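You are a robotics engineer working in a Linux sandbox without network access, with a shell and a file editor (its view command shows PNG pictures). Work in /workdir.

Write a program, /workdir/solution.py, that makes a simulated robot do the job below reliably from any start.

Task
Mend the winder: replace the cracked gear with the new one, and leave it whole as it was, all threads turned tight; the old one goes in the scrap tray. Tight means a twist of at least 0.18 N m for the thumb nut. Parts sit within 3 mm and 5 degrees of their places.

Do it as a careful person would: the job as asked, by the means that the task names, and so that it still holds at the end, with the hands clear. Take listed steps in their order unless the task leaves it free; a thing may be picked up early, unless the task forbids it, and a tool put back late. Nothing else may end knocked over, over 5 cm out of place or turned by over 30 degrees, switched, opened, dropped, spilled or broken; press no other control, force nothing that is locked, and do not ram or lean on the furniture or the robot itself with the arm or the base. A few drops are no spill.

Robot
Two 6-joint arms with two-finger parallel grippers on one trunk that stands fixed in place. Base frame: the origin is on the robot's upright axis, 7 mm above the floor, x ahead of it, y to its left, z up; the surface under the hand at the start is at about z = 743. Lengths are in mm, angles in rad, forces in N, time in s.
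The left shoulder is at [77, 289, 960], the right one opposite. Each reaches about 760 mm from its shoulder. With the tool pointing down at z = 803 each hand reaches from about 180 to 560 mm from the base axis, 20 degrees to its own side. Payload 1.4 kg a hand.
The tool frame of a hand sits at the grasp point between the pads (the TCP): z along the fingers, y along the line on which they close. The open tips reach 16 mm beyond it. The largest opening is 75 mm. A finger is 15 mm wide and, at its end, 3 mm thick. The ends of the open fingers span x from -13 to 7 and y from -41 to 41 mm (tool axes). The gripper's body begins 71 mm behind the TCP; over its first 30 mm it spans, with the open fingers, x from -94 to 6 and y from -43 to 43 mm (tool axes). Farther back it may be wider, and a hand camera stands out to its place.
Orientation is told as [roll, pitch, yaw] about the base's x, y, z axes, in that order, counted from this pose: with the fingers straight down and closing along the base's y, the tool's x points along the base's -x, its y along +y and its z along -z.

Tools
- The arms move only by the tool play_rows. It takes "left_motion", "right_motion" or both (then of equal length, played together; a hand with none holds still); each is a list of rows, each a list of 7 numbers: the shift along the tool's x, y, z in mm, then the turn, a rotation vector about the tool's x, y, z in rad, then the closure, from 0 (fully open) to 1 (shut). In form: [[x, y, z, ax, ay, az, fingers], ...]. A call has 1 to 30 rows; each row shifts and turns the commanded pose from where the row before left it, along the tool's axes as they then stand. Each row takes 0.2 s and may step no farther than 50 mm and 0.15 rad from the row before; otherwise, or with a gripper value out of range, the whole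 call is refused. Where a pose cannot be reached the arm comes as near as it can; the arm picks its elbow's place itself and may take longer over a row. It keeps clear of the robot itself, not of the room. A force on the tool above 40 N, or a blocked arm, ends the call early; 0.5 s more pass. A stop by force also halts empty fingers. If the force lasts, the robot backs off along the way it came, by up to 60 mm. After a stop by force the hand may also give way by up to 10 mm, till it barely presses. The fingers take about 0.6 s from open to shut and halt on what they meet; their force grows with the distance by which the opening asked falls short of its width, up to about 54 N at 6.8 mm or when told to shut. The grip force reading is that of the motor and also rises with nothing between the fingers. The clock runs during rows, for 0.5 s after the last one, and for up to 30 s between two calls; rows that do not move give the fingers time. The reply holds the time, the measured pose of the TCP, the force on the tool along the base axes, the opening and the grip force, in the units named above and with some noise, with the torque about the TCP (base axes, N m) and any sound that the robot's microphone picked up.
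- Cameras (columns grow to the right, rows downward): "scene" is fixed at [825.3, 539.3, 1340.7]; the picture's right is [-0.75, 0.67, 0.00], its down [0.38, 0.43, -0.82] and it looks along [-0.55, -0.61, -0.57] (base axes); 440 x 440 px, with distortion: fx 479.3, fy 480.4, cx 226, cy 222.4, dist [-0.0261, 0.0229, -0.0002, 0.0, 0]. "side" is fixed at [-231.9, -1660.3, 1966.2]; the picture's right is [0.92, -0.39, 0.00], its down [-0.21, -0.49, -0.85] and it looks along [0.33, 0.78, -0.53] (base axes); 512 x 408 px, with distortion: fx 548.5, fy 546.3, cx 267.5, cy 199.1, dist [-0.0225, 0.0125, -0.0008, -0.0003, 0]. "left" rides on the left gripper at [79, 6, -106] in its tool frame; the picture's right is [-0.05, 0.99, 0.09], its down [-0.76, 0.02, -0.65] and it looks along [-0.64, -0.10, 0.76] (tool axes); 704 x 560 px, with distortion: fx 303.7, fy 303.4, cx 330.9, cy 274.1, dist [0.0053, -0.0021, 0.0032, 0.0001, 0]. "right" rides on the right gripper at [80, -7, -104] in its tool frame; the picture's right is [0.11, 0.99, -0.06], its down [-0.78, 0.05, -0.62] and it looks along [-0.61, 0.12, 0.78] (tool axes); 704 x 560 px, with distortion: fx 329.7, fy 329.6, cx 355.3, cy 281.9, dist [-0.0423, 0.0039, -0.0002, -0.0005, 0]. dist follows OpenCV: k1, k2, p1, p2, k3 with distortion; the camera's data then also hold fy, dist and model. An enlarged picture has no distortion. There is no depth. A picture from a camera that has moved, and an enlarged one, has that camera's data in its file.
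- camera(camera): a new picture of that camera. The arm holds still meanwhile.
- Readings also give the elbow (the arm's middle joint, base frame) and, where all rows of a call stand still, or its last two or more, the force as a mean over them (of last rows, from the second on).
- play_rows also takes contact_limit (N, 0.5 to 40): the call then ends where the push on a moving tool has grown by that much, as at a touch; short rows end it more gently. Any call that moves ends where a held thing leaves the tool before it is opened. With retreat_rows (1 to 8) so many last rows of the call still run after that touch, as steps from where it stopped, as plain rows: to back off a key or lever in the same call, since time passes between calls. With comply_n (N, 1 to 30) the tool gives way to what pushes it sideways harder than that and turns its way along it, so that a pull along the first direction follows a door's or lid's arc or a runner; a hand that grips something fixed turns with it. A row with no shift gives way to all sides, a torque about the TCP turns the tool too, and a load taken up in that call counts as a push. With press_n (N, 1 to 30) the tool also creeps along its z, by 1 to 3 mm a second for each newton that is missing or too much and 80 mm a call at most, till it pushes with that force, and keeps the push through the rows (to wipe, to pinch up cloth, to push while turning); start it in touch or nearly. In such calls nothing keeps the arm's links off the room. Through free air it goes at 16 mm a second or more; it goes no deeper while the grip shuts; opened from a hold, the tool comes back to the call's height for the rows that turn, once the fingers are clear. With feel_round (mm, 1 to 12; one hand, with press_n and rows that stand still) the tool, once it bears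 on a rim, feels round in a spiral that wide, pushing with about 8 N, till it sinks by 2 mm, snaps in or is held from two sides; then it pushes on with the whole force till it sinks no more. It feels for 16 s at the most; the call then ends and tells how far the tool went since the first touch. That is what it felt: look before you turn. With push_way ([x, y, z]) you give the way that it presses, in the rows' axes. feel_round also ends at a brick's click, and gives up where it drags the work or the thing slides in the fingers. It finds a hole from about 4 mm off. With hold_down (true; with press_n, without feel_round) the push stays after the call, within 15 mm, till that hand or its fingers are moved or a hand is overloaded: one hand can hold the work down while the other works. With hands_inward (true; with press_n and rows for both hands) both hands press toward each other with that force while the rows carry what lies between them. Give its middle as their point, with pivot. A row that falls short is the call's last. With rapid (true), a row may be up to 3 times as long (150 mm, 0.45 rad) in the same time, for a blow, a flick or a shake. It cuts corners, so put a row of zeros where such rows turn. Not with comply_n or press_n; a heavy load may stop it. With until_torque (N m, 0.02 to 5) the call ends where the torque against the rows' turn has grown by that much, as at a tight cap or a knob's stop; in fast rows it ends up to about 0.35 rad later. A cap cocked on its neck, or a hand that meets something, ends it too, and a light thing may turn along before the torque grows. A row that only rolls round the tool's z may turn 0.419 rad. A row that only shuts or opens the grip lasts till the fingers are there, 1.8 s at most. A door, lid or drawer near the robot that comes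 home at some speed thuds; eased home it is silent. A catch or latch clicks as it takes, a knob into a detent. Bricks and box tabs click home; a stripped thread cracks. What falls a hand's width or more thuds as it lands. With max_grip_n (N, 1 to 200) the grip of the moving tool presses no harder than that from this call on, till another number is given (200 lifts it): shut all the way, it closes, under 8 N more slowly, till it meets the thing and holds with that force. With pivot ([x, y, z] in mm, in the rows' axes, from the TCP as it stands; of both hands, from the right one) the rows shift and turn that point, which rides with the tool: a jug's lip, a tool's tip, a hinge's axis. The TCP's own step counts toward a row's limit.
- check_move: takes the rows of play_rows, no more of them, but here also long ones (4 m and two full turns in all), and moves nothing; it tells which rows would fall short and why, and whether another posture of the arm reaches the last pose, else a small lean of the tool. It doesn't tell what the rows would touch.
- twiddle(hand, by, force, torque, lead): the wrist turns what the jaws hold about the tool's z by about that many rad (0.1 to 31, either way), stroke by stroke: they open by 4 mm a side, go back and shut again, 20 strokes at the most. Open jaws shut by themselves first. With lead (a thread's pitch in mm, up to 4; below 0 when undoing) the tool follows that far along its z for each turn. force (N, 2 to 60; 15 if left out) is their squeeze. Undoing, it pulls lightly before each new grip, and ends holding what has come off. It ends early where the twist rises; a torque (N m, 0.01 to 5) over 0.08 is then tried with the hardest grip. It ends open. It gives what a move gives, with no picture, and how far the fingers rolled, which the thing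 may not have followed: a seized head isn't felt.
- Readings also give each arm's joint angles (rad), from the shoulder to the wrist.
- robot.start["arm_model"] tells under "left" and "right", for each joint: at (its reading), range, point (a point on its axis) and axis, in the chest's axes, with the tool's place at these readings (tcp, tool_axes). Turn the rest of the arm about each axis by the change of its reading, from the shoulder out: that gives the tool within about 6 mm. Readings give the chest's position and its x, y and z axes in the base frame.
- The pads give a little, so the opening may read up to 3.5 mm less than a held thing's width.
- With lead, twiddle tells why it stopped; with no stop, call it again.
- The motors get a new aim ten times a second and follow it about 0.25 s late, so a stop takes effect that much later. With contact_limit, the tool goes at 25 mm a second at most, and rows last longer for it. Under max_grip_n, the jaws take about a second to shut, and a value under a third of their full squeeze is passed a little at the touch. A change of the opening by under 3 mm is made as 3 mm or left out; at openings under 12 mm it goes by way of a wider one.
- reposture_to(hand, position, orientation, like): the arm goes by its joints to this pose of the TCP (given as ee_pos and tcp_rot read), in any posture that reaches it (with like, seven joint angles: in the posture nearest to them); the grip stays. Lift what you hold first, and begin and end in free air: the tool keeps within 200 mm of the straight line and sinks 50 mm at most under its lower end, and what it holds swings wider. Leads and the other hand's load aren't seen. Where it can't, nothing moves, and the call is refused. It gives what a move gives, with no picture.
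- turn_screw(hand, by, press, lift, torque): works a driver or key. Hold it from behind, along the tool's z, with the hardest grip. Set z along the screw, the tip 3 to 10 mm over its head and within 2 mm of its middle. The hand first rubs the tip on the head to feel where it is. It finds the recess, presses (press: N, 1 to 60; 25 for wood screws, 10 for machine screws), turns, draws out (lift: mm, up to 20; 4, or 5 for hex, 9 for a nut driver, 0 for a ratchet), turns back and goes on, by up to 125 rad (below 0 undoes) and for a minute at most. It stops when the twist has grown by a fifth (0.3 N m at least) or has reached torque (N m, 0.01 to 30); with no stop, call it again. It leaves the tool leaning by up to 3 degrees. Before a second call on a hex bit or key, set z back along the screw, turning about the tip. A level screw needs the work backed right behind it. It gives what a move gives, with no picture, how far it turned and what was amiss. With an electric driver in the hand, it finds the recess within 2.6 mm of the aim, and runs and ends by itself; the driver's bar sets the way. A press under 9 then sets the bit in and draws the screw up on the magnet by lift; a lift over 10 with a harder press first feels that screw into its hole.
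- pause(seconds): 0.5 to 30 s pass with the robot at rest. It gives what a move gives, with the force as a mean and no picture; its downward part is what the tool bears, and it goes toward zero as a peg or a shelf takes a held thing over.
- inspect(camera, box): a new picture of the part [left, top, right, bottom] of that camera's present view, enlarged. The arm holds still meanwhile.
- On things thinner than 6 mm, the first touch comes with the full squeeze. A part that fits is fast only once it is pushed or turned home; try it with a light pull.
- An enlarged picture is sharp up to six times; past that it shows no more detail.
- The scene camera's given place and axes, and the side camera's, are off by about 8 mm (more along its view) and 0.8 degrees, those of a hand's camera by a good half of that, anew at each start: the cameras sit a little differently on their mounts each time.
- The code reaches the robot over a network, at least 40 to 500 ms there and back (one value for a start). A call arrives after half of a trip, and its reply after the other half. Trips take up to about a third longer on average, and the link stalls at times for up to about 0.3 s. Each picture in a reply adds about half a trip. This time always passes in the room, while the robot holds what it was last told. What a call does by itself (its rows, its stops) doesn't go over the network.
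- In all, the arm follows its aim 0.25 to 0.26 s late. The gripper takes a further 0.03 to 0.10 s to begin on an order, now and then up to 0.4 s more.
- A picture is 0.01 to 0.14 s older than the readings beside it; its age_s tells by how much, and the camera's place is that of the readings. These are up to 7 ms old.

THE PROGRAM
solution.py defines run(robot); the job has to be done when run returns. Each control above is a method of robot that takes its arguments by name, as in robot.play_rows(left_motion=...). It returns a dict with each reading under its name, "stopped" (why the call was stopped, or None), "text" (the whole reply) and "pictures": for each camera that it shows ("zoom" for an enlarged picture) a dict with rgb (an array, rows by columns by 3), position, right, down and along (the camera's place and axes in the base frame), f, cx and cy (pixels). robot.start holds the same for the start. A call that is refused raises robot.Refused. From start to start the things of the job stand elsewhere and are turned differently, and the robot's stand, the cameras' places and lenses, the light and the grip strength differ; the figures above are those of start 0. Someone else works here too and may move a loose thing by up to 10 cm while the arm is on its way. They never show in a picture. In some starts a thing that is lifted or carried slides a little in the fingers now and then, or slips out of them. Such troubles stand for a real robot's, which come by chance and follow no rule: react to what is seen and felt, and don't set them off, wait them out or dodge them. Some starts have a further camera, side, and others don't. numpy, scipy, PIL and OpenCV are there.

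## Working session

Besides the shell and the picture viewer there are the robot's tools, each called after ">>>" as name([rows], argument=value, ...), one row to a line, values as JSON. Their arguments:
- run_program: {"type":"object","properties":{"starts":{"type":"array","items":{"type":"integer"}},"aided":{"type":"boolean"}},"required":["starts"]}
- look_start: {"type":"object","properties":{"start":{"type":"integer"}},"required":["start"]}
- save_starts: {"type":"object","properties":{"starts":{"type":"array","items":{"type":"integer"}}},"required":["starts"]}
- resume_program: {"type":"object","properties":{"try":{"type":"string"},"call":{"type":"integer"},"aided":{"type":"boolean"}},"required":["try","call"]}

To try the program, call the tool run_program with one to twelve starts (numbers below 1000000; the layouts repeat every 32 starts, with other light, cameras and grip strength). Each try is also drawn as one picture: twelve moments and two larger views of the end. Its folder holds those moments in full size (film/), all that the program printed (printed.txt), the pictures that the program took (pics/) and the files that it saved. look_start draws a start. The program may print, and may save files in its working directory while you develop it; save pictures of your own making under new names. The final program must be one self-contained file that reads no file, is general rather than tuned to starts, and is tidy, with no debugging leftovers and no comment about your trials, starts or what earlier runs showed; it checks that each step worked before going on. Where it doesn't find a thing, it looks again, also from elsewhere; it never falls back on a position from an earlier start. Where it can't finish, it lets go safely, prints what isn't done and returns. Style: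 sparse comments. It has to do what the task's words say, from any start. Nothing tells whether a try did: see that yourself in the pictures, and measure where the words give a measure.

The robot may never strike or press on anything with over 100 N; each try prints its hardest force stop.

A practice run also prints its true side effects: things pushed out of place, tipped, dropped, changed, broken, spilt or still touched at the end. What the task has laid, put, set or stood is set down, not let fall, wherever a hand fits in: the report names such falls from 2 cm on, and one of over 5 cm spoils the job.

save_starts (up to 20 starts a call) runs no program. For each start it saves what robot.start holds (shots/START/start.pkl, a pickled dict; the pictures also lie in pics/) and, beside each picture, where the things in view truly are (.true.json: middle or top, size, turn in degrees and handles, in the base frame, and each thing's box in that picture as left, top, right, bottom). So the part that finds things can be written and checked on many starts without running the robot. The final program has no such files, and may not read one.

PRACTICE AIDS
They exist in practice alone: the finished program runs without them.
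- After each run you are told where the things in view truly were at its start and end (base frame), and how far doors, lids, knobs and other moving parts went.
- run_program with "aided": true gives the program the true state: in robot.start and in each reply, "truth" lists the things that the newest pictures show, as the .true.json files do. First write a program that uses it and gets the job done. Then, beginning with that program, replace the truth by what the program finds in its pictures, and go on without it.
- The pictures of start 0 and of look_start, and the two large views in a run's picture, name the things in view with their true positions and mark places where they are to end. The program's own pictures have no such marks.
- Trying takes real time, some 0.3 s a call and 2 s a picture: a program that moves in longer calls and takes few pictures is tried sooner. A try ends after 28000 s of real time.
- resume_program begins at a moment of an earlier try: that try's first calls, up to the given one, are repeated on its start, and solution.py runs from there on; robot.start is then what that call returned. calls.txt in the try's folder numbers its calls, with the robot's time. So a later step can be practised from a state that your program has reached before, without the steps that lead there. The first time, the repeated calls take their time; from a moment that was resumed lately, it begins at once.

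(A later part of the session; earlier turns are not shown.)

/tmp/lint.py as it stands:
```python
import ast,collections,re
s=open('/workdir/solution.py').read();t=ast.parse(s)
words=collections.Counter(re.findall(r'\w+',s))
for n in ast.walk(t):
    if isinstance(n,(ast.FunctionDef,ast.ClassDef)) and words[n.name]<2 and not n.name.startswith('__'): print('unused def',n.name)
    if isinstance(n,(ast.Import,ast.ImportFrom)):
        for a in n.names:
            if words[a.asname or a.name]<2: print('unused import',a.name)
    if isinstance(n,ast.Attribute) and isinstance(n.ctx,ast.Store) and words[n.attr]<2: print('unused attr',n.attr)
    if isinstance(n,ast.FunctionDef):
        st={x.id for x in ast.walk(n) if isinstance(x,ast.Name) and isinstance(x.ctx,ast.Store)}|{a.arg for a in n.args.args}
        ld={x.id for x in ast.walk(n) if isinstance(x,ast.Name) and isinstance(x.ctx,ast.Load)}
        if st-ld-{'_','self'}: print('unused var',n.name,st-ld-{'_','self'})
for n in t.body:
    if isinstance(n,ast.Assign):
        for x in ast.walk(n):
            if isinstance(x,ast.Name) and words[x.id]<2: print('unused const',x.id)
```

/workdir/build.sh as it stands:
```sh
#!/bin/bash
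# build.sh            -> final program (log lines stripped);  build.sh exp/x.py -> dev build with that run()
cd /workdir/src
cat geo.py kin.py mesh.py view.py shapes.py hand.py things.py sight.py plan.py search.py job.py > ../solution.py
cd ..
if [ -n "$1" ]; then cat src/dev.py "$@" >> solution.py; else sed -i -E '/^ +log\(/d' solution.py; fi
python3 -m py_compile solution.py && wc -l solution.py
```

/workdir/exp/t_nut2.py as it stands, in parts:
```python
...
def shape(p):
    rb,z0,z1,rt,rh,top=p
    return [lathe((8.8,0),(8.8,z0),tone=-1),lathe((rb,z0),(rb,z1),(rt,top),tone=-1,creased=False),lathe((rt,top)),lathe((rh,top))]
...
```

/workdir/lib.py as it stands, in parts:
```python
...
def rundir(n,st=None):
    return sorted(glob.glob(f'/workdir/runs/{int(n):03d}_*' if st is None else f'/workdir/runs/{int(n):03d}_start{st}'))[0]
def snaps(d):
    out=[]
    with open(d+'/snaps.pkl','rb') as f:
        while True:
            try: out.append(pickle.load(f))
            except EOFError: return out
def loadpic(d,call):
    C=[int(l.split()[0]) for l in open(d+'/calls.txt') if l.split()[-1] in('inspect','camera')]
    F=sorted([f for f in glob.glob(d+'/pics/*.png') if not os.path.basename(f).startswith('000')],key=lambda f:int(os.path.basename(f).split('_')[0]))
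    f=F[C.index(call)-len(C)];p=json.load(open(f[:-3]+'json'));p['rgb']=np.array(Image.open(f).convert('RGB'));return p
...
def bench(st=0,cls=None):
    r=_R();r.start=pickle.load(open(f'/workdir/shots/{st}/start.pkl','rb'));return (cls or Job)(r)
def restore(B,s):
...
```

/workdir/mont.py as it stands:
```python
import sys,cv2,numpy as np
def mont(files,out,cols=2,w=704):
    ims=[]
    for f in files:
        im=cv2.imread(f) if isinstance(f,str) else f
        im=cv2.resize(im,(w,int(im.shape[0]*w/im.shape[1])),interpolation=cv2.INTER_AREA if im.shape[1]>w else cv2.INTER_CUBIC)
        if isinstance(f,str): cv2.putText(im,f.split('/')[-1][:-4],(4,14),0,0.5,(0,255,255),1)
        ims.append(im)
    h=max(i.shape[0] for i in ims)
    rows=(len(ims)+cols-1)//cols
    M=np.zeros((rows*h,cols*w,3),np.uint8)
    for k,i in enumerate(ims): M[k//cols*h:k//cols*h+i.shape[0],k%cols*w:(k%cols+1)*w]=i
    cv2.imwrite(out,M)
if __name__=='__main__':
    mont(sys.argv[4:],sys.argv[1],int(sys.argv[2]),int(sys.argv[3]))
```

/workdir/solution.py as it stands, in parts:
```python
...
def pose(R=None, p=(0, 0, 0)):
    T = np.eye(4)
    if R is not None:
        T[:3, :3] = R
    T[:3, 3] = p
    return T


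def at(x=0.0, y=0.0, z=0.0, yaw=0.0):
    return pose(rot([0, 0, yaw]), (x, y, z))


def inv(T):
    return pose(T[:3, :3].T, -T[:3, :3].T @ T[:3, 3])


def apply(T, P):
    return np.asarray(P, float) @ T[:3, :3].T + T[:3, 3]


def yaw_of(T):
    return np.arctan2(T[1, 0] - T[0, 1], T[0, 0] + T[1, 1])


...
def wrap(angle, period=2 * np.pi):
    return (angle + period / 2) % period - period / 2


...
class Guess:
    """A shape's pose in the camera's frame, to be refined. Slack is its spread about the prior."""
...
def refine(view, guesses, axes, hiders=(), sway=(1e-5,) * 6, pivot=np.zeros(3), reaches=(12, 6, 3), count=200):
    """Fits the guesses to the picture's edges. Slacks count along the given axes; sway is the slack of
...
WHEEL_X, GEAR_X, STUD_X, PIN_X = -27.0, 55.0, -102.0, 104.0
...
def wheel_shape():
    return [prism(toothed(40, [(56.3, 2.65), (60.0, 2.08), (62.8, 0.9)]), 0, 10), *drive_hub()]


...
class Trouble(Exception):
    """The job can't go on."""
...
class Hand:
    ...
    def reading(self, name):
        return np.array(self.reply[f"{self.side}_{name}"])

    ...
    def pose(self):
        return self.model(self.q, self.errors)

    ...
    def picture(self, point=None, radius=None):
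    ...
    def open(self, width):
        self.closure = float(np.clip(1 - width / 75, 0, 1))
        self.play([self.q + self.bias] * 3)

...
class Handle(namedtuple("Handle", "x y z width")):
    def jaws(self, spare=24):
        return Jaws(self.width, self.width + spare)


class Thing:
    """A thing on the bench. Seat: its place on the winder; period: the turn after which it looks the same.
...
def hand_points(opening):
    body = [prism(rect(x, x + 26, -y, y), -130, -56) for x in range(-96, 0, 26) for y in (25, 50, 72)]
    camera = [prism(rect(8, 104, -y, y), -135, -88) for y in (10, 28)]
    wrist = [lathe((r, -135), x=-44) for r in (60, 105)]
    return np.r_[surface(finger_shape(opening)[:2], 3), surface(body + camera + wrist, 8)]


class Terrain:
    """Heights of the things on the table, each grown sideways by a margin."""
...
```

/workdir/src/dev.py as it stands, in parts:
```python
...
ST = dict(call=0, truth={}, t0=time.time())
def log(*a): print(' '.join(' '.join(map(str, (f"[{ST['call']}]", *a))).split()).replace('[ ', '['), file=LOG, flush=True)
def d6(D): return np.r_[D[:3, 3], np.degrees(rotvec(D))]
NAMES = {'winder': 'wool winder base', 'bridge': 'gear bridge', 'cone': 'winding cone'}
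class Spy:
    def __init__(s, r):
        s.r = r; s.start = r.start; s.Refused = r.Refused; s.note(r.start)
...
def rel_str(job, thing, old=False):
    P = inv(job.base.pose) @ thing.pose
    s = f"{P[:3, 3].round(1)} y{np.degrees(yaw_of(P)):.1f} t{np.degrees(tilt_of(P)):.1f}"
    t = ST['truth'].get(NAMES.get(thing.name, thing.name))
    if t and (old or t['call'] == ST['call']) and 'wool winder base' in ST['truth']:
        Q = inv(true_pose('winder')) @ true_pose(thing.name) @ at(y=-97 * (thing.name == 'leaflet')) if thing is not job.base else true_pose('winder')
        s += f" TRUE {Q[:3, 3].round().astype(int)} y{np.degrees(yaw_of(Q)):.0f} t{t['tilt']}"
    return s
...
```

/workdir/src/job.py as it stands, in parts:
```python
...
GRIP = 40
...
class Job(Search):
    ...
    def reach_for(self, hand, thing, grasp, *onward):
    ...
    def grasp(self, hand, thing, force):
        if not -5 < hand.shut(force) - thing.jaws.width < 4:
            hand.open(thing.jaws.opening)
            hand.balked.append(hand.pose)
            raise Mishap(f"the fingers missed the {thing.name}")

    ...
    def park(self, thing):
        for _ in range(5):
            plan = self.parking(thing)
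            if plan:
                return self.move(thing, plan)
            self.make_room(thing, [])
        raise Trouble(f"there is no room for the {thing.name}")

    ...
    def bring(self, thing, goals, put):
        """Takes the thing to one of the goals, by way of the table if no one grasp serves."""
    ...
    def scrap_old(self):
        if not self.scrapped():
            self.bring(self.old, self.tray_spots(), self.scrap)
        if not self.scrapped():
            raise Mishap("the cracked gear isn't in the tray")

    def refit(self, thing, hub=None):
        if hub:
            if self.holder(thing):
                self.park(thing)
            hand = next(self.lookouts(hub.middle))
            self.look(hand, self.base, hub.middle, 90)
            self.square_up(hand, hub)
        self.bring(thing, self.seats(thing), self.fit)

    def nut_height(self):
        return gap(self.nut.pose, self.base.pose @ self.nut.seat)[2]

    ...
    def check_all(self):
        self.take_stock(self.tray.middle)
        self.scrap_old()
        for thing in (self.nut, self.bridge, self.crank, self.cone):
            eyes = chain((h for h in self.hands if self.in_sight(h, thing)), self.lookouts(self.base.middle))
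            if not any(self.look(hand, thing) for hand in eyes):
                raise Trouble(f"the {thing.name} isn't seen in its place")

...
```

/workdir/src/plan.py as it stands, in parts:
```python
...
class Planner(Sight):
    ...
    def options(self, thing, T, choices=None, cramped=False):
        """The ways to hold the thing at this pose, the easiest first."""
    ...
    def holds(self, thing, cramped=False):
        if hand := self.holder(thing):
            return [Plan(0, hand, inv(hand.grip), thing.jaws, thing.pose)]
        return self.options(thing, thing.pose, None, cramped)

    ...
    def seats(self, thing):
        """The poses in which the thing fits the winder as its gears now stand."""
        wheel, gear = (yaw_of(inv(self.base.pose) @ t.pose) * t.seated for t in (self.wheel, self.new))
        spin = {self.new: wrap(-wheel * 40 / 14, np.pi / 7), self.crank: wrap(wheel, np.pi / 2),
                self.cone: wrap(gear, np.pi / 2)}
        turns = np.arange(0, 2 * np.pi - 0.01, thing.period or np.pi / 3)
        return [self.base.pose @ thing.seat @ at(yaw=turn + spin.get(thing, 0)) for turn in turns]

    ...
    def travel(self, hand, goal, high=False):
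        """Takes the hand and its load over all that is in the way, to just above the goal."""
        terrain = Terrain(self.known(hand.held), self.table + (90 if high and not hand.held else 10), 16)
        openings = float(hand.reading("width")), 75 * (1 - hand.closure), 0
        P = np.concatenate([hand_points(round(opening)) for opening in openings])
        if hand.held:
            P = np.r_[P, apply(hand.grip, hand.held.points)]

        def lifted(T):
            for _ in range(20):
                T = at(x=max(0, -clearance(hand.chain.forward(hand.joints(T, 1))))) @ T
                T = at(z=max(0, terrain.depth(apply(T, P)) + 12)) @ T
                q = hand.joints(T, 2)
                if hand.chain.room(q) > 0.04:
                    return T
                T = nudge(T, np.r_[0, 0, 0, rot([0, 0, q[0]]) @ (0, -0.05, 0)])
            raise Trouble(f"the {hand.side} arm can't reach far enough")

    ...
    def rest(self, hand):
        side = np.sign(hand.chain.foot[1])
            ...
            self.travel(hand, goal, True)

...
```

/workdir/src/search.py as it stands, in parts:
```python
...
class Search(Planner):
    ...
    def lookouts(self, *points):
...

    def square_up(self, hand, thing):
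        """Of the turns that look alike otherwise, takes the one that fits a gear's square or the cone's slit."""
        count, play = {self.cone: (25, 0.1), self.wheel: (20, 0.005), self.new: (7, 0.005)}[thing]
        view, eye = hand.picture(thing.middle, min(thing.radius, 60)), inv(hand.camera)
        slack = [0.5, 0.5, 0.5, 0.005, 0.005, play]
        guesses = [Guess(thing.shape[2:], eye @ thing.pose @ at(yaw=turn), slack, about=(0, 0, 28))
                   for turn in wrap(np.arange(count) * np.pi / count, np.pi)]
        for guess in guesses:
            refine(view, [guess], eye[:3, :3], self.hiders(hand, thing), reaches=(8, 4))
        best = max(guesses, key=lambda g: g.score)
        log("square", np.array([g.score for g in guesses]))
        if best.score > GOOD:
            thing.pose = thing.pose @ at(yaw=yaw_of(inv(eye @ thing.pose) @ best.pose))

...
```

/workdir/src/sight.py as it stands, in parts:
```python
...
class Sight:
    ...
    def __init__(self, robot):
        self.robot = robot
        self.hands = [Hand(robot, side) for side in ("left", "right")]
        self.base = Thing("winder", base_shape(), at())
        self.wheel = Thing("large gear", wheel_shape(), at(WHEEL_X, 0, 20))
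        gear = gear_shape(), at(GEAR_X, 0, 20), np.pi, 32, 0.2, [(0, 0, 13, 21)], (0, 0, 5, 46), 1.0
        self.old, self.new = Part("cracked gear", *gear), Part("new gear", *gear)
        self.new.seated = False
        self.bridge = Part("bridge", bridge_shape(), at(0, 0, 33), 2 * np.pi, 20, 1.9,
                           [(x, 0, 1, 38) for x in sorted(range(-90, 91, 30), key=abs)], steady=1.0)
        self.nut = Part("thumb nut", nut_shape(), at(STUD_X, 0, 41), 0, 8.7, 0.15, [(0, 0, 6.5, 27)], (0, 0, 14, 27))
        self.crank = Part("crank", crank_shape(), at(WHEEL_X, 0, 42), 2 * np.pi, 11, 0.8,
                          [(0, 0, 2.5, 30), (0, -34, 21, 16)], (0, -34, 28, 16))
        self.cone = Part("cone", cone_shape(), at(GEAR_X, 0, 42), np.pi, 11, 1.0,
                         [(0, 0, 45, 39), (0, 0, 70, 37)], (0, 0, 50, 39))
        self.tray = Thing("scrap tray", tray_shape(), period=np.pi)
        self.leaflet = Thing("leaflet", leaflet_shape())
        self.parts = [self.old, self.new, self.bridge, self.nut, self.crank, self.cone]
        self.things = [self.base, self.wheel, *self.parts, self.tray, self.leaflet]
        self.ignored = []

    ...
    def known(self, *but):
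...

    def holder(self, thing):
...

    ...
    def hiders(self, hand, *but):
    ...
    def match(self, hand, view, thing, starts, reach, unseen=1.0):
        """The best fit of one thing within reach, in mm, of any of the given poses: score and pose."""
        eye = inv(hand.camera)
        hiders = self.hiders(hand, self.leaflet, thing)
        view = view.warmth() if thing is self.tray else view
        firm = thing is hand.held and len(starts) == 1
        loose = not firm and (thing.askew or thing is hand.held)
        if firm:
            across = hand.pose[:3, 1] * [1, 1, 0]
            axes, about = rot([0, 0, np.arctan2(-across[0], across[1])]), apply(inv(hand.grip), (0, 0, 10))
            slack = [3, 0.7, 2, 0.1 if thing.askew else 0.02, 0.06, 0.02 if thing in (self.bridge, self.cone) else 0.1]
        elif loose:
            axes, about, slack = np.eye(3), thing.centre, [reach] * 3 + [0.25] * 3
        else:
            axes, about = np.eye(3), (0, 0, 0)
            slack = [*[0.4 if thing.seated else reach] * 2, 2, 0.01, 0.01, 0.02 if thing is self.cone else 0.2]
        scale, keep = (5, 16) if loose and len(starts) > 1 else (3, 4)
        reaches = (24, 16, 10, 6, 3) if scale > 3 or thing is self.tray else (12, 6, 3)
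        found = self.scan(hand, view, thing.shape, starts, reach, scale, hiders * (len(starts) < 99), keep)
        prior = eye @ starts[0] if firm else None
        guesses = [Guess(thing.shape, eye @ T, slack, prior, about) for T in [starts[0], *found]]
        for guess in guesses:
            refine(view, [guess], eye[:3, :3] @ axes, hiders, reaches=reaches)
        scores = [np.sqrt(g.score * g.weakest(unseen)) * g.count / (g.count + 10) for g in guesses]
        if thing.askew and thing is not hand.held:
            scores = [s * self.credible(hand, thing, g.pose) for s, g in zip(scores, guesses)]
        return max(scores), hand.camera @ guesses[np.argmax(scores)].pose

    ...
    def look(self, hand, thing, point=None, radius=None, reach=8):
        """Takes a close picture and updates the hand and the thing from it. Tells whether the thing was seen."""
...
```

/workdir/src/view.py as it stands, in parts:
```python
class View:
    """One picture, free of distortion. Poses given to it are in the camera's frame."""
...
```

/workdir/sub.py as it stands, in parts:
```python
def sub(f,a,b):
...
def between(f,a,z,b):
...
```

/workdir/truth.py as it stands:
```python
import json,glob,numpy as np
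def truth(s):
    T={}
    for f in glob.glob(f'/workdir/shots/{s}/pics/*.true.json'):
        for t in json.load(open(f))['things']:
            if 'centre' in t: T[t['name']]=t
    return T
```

```bash
cd /workdir; ls runs/038_start28/pics | wc -l; ls runs/038_start28/pics/*.png | sed 's#.*/##' | sort -n | tail -75 | tr '\n' ' '; tail -190 runs/038_start28/calls.txt | awk '{printf "%s:%s ", $1, substr($NF,1,1)}'
```

```text
582
609_zoom.png 614_zoom.png 619_zoom.png 624_zoom.png 628_zoom.png 633_zoom.png 636_zoom.png 641_zoom.png 646_zoom.png 650_zoom.png 655_zoom.png 658_zoom.png 664_zoom.png 689_zoom.png 692_zoom.png 696_zoom.png 697_zoom.png 700_zoom.png 701_zoom.png 702_zoom.png 705_zoom.png 708_zoom.png 711_zoom.png 714_zoom.png 716_zoom.png 719_zoom.png 722_zoom.png 724_zoom.png 728_zoom.png 730_zoom.png 731_zoom.png 736_zoom.png 737_zoom.png 739_zoom.png 742_zoom.png 745_zoom.png 748_zoom.png 751_zoom.png 752_zoom.png 753_zoom.png 756_zoom.png 759_zoom.png 763_zoom.png 764_zoom.png 766_zoom.png 767_zoom.png 772_zoom.png 773_zoom.png 774_zoom.png 778_zoom.png 782_zoom.png 785_zoom.png 788_zoom.png 791_zoom.png 794_zoom.png 797_zoom.png 800_zoom.png 803_zoom.png 805_zoom.png 808_zoom.png 810_zoom.png 814_zoom.png 816_zoom.png 817_zoom.png 818_zoom.png 820_zoom.png 821_zoom.png 822_zoom.png 825_zoom.png 830_zoom.png 834_zoom.png 838_zoom.png 841_zoom.png 844_zoom.png 847_zoom.png 595:p 596:p 597:i 598:p 599:p 600:p 601:r 602:p 603:i 604:p 605:p 606:p 607:p 608:p 609:p 610:p 611:p 612:p 613:p 614:p 615:p 616:p 617:p 618:p 619:p 620:p 621:p 622:p 623:p 624:p 625:p 626:p 627:p 628:i 629:p 630:p 631:i 632:p 633:p 634:i 635:i 636:p 637:p 638:i 639:i 640:i 641:p 642:p 643:i 644:p 645:p 646:i 647:p 648:p 649:i 650:p 651:p 652:i 653:p 654:i 655:p 656:p 657:i 658:p 659:p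 660:i 661:p 662:i 663:p 664:p 665:p 666:i 667:p 668:i 669:i 670:p 671:p 672:p 673:p 674:i 675:i 676:i 677:p 678:p 679:i 680:p 681:p 682:i 683:p 684:p 685:i 686:p 687:p 688:i 689:i 690:i 691:p 692:p 693:i 694:p 695:p 696:i 697:p 698:p 699:p 700:i 701:i 702:p 703:i 704:i 705:p 706:p 707:p 708:p 709:i 710:i 711:i 712:p 713:p 714:p 715:i 716:p 717:p 718:i 719:p 720:p 721:i 722:p 723:p 724:i 725:p 726:p 727:i 728:p 729:p 730:i 731:p 732:p 733:i 734:p 735:p 736:i 737:p 738:p 739:i 740:p 741:i 742:p 743:p 744:i 745:p 746:i 747:p 748:p 749:p 750:i 751:p 752:i 753:i 754:i 755:p 756:i 757:i 758:i 759:p 760:p 761:i 762:p 763:p 764:p 765:i 766:p 767:p 768:p 769:i 770:p 771:p 772:p 773:i 774:p 775:p 776:i 777:p 778:p 779:i 780:p 781:p 782:i 783:p 784:p 
```

View /workdir/runs/038_start28/film.png

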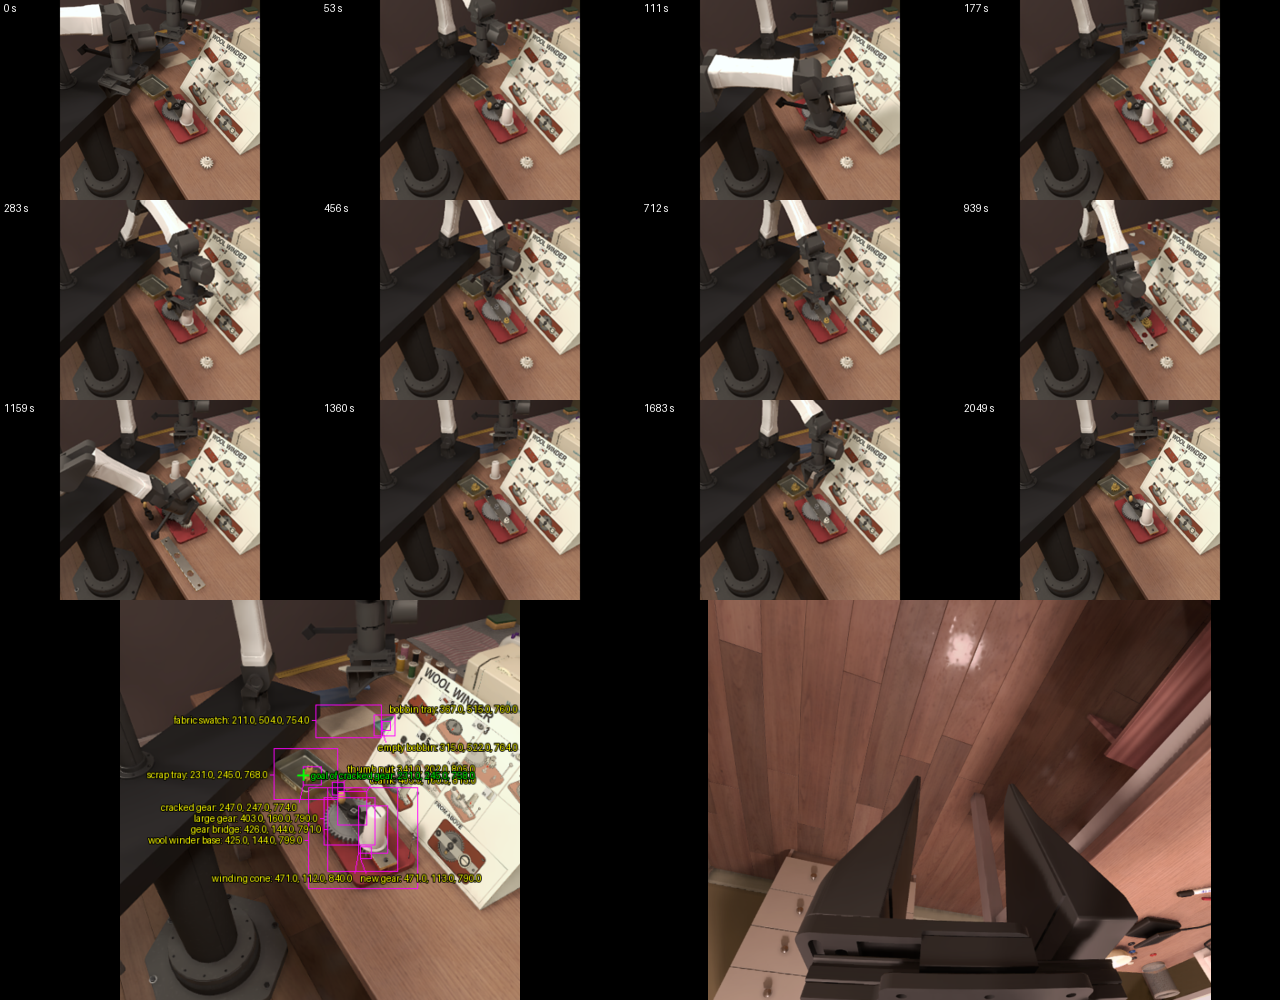

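```bash
cd /workdir && P=runs/038_start28/pics; ./py mont.py /tmp/m.png 8 240 $(for n in 714 716 719 722 724 728 730 731 736 737 739 742 745 748 751 752 753 756 759 763 764 766 767 772 773 774 778 782 785 788 794 800 805 810 816 818 820 825 834 847; do echo $P/${n}_zoom.png; done)
```

```text
(no output)
```

View /tmp/m.png

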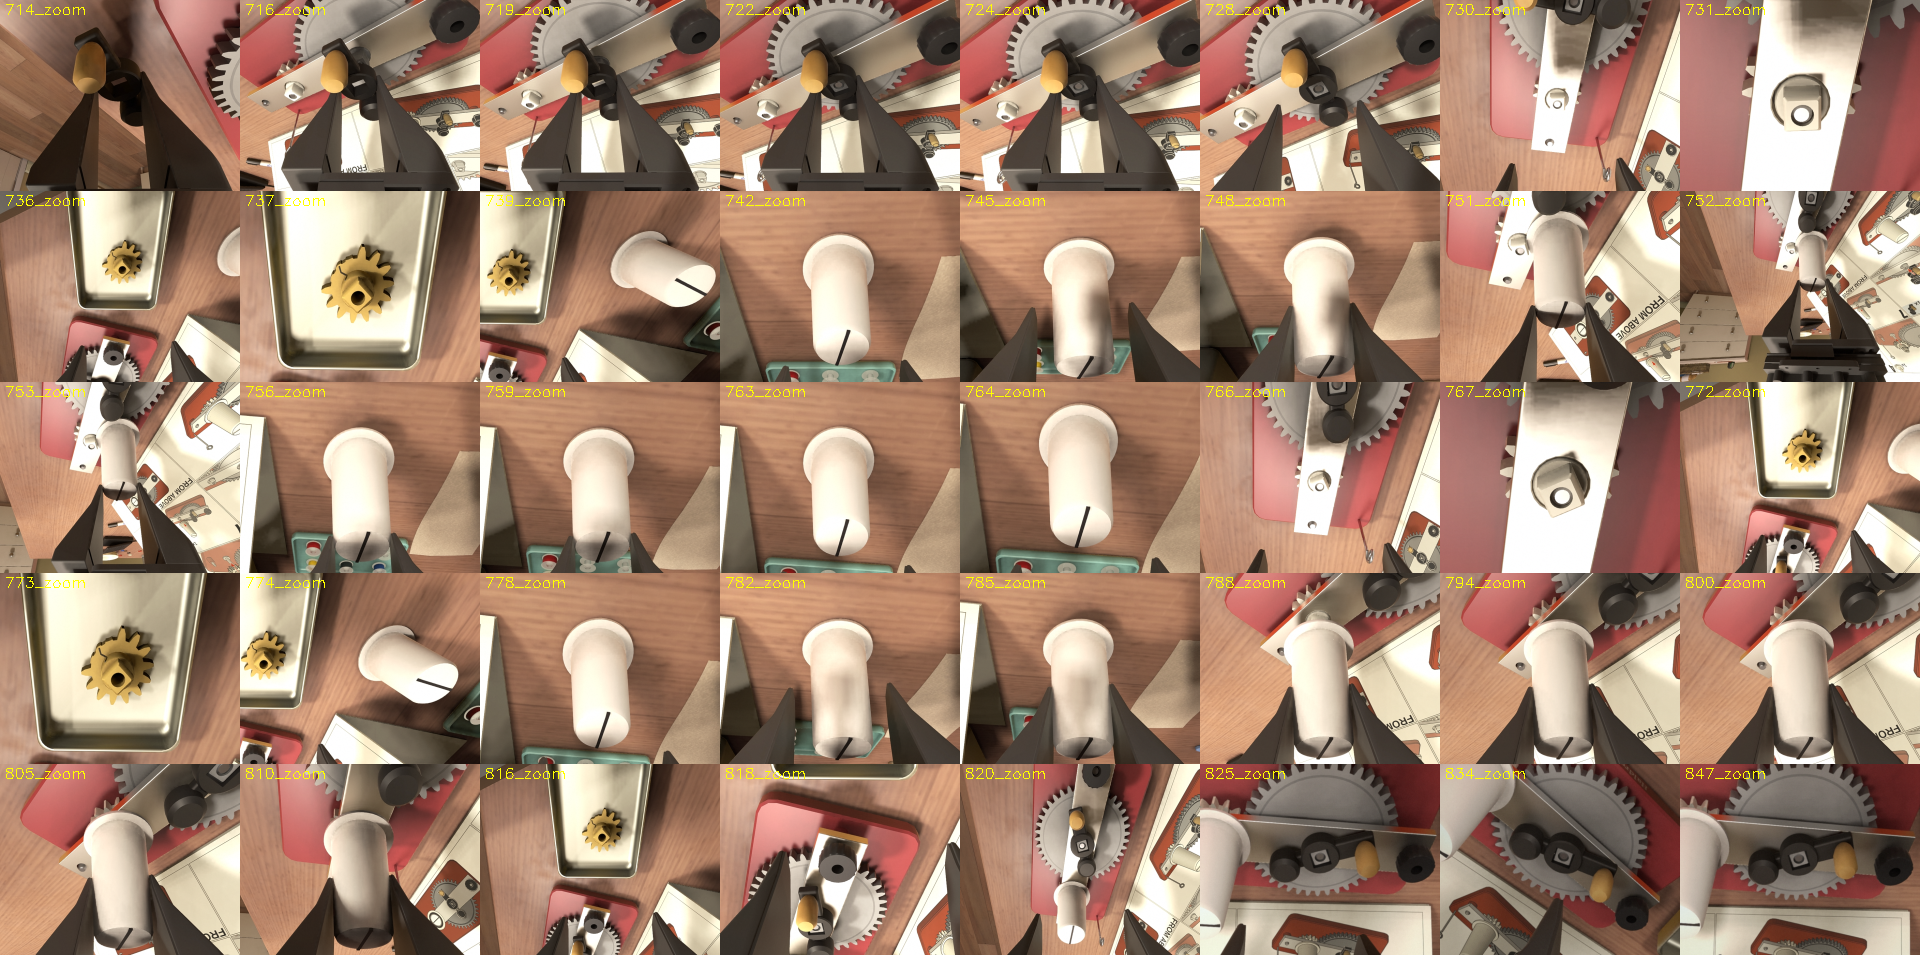

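```bash
cd /workdir && cat > /tmp/e.py <<'E'
from sub import *
between('src/search.py','    def square_up(self, hand, thing):','        for guess in guesses:\n            refine(view, [guess], eye[:3, :3], self.hiders(hand, thing), reaches=(8, 4))','''    def square_up(self, hand, thing):
        """Finds how a part is turned about its axis, by a gear's square, the cone's slit or the crank's ends."""
        count, play = {self.cone: (25, 0.1), self.crank: (100, 0.05), self.wheel: (20, 0.005), self.new: (7, 0.005)}[thing]
        view, eye = hand.picture(thing.middle, min(thing.radius, 60)), inv(hand.camera)
        slack = [0.5, 0.5, 0.5, 0.005, 0.005, play]
        guesses = [Guess(thing.shape[2:], eye @ thing.pose @ at(yaw=turn), slack, about=(0, 0, 28))
                   for turn in wrap(np.arange(count) * thing.period / count, thing.period)]
''')
sub('src/search.py','''        count, play = {self.cone: (25, 0.1), self.crank: (100, 0.05), self.wheel: (20, 0.005), self.new: (7, 0.005)}[thing]
''','''        count, play = {self.cone: (25, 0.1), self.crank: (100, 0.05), self.wheel: (20, 0.005)}.get(thing, (7, 0.005))
''')
sub('src/sight.py','Thing("large gear", wheel_shape(), at(WHEEL_X, 0, 20))','Thing("large gear", wheel_shape(), at(WHEEL_X, 0, 20), np.pi)')
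between('src/job.py','    def refit(self, thing, hub=None):','    def nut_height','''    def read_turn(self, thing):
        hand = next(self.lookouts(thing.middle))
        self.look(hand, self.base, thing.middle, 90)
        self.square_up(hand, thing)
        log("TURN OF", thing.name, rel_str(self, thing))
        return yaw_of(inv(self.base.pose) @ thing.pose)

    def turn_back(self):
        """Turns the crank back if it has been knocked round. Tells whether it stands as it did at first."""
        crank = self.crank
        for _ in range(6):
            back = -self.read_turn(crank)
            if abs(back) < 0.08:
                return True
            plans, angle = self.holds(crank), 0
            for further in np.linspace(back / 8, back, 8):
                if not (left := self.options(crank, crank.pose @ at(yaw=further), plans)):
                    break
                plans, angle = left, further
            if not angle:
                break
            _, hand, grasp, crank.jaws, goal = plans[0]
            self.reach_for(hand, crank, grasp)
            self.grasp(hand, crank, GRIP)
            self.turn(hand, crank, angle, 0.05, 0)
            crank.pose = goal
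            hand.open(crank.jaws.opening)
        return False

    def refit(self, thing, hub=None):
        if hub:
            if self.holder(thing):
                self.park(thing)
            if self.crank.seated:
                self.turn_back()
            self.read_turn(hub)
        self.bring(thing, self.seats(thing), self.fit)

''')
sub('src/job.py','''        self.scrap_old()
        for thing in (self.nut,''','''        self.scrap_old()
        if not self.turn_back():
            raise Trouble("the crank can't be turned back")
        for thing in (self.nut,''')
between('src/plan.py','''        terrain = Terrain(self.known(hand.held), self.table + (90''','''        def lifted(T):''','''        # The cone's taper lets it hang far lower once it slides.
        droop = 25 * (hand.held is self.cone and not self.cone.fallen)
        terrain = Terrain(self.known(hand.held), self.table + (90 if high and not hand.held else 10 - droop), 16)
        openings = float(hand.reading("width")), 75 * (1 - hand.closure), 0
        P = np.concatenate([hand_points(round(opening)) for opening in openings])
        if hand.held:
            P = np.r_[P, apply(hand.grip @ at(z=-droop), hand.held.points)]

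''')
E
./py /tmp/e.py; cat > exp/knock.py <<'E'
_refit = Job.refit
def refit(self, thing, hub=None):
    _refit(self, thing, hub)
    rng = np.random.default_rng(int(self.base.pose[0, 3] * 1000))
    late = rng.random() < 0.3
    if thing is (self.cone if late else self.crank) and not ST.get('knocked'):
        ST['knocked'] = True
        crank, was = self.crank, self.crank.pose
        want = rng.choice([-1, 1]) * (0.55 if late else rng.uniform(0.3, 1.8))
        plans, angle = self.holds(crank), 0
        for a in np.linspace(want / 8, want, 8):
            if not (left := self.options(crank, crank.pose @ at(yaw=a), plans)): break
            plans, angle = left, a
        log('MISHAP-DEV knock', late, want, angle)
        if angle:
            _, hand, grasp, crank.jaws, goal = plans[0]
            self.reach_for(hand, crank, grasp); self.grasp(hand, crank, GRIP); self.turn(hand, crank, angle, 0.05, 0)
            crank.pose = goal; hand.open(crank.jaws.opening); self.travel(hand, hand.pose, True); self.rest(hand); crank.pose = was
Job.refit = refit
E
./build.sh; awk 'length>120' solution.py; ./py /tmp/lint.py; ./build.sh exp/knock.py exp/full.py
```

```text
2054 solution.py
2183 solution.py
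```

```bash
cd /workdir && cat > /tmp/t.py <<'E'
from lib import *
import lib
def lg(t,s): 
    k=s.argmax();print(' best',round(s[k],2),'next',round(np.roll(s,-k)[6:-5].max(),2),end='')
lib.log=lg
for st in (20,52,148,289,291,294,295,299,305,307,309):
    d=rundir(37,st);B=bench(st%32)
    for s in [s for s in snaps(d) if s['tag']=='crank'][-1:]:
        h=restore(B,s);v=View(loadpic(d,s['call']));h.picture=lambda *a:v
        B.crank.pose=B.crank.pose@at(yaw=1.22);t=time.time();B.square_up(h,B.crank)
        print(' ',st,round(np.degrees(yaw_of(inv(B.base.pose)@B.crank.pose)),1),s['truth']['crank']['yaw']-s['truth']['wool winder base']['yaw'],round(time.time()-t,1))
E
./py /tmp/t.py 2>&1 | head -20; timeout 500 ./py exp/mc.py x 6 14 0.3 2>&1 | tail -8 | cut -c1-60,150-230
```

```text
 best 0.83 next 0.23  20 1.0 0.0 2.1
 best 0.84 next 0.21  52 -0.1 -1.0 2.3
 best 0.86 next 0.22  148 1.3 1.0 2.2
 best 0.76 next 0.28  289 0.0 0.0 2.4
 best 0.79 next 0.27  291 1.1 1.0 2.1
 best 0.84 next 0.23  294 -0.4 0.0 2.1
 best 0.79 next 0.23  295 1.0 1.0 2.3
 best 0.8 next 0.23  299 0.0 0.0 2.1
 best 0.79 next 0.31  305 -0.0 0.0 2.1
 best 0.78 next 0.26  307 0.4 0.0 2.1
 best 0.77 next 0.29  309 -0.1 0.0 2.1
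6 s4 [452, 477] | cone r26 | crank l17 | stroke l 3.2 | brid2 | crank l17 | cone r26 t22
7 s3 [440, 534] | cone r26 | crank l17 | stroke l 3.2 | bridVE thumb | thumb l17 | stroke l 3.2 | crank l17 | cone r26 t25
8 s1 [442, 415] | cone r17 | crank r17 | stroke r 3.2 | bridnk r17 | cone r17 t23
9 s0 [497, 341] | cone r17 | crank l17 | stroke l 3.2 | brid l17 | cone r17 t26
10 s13 [266, 487] | cone l34 | crank r17 | stroke l 3.2 | brk r17 | cone l34 t25
11 s2 [351, 556] | cone r26 | crank r17 | stroke l 3.2 | briidg l17 | thumb l17 | stroke l 3.2 | MOVE crank | crank r17 | cone r17 t49
12 s7 [337, 537] | cone r26 | crank l17 | stroke l 3.2 | bri l 3.2 | MOVE crank | crank l17 | cone r26 t23
13 s14 [416, 526] | cone r26 | crank l17 | stroke l 3.2 | brE bridg | bridg r9 [236 -10  30] | bridg l34@-38 | thumb l17 | stroke l 3.2 | cra
```

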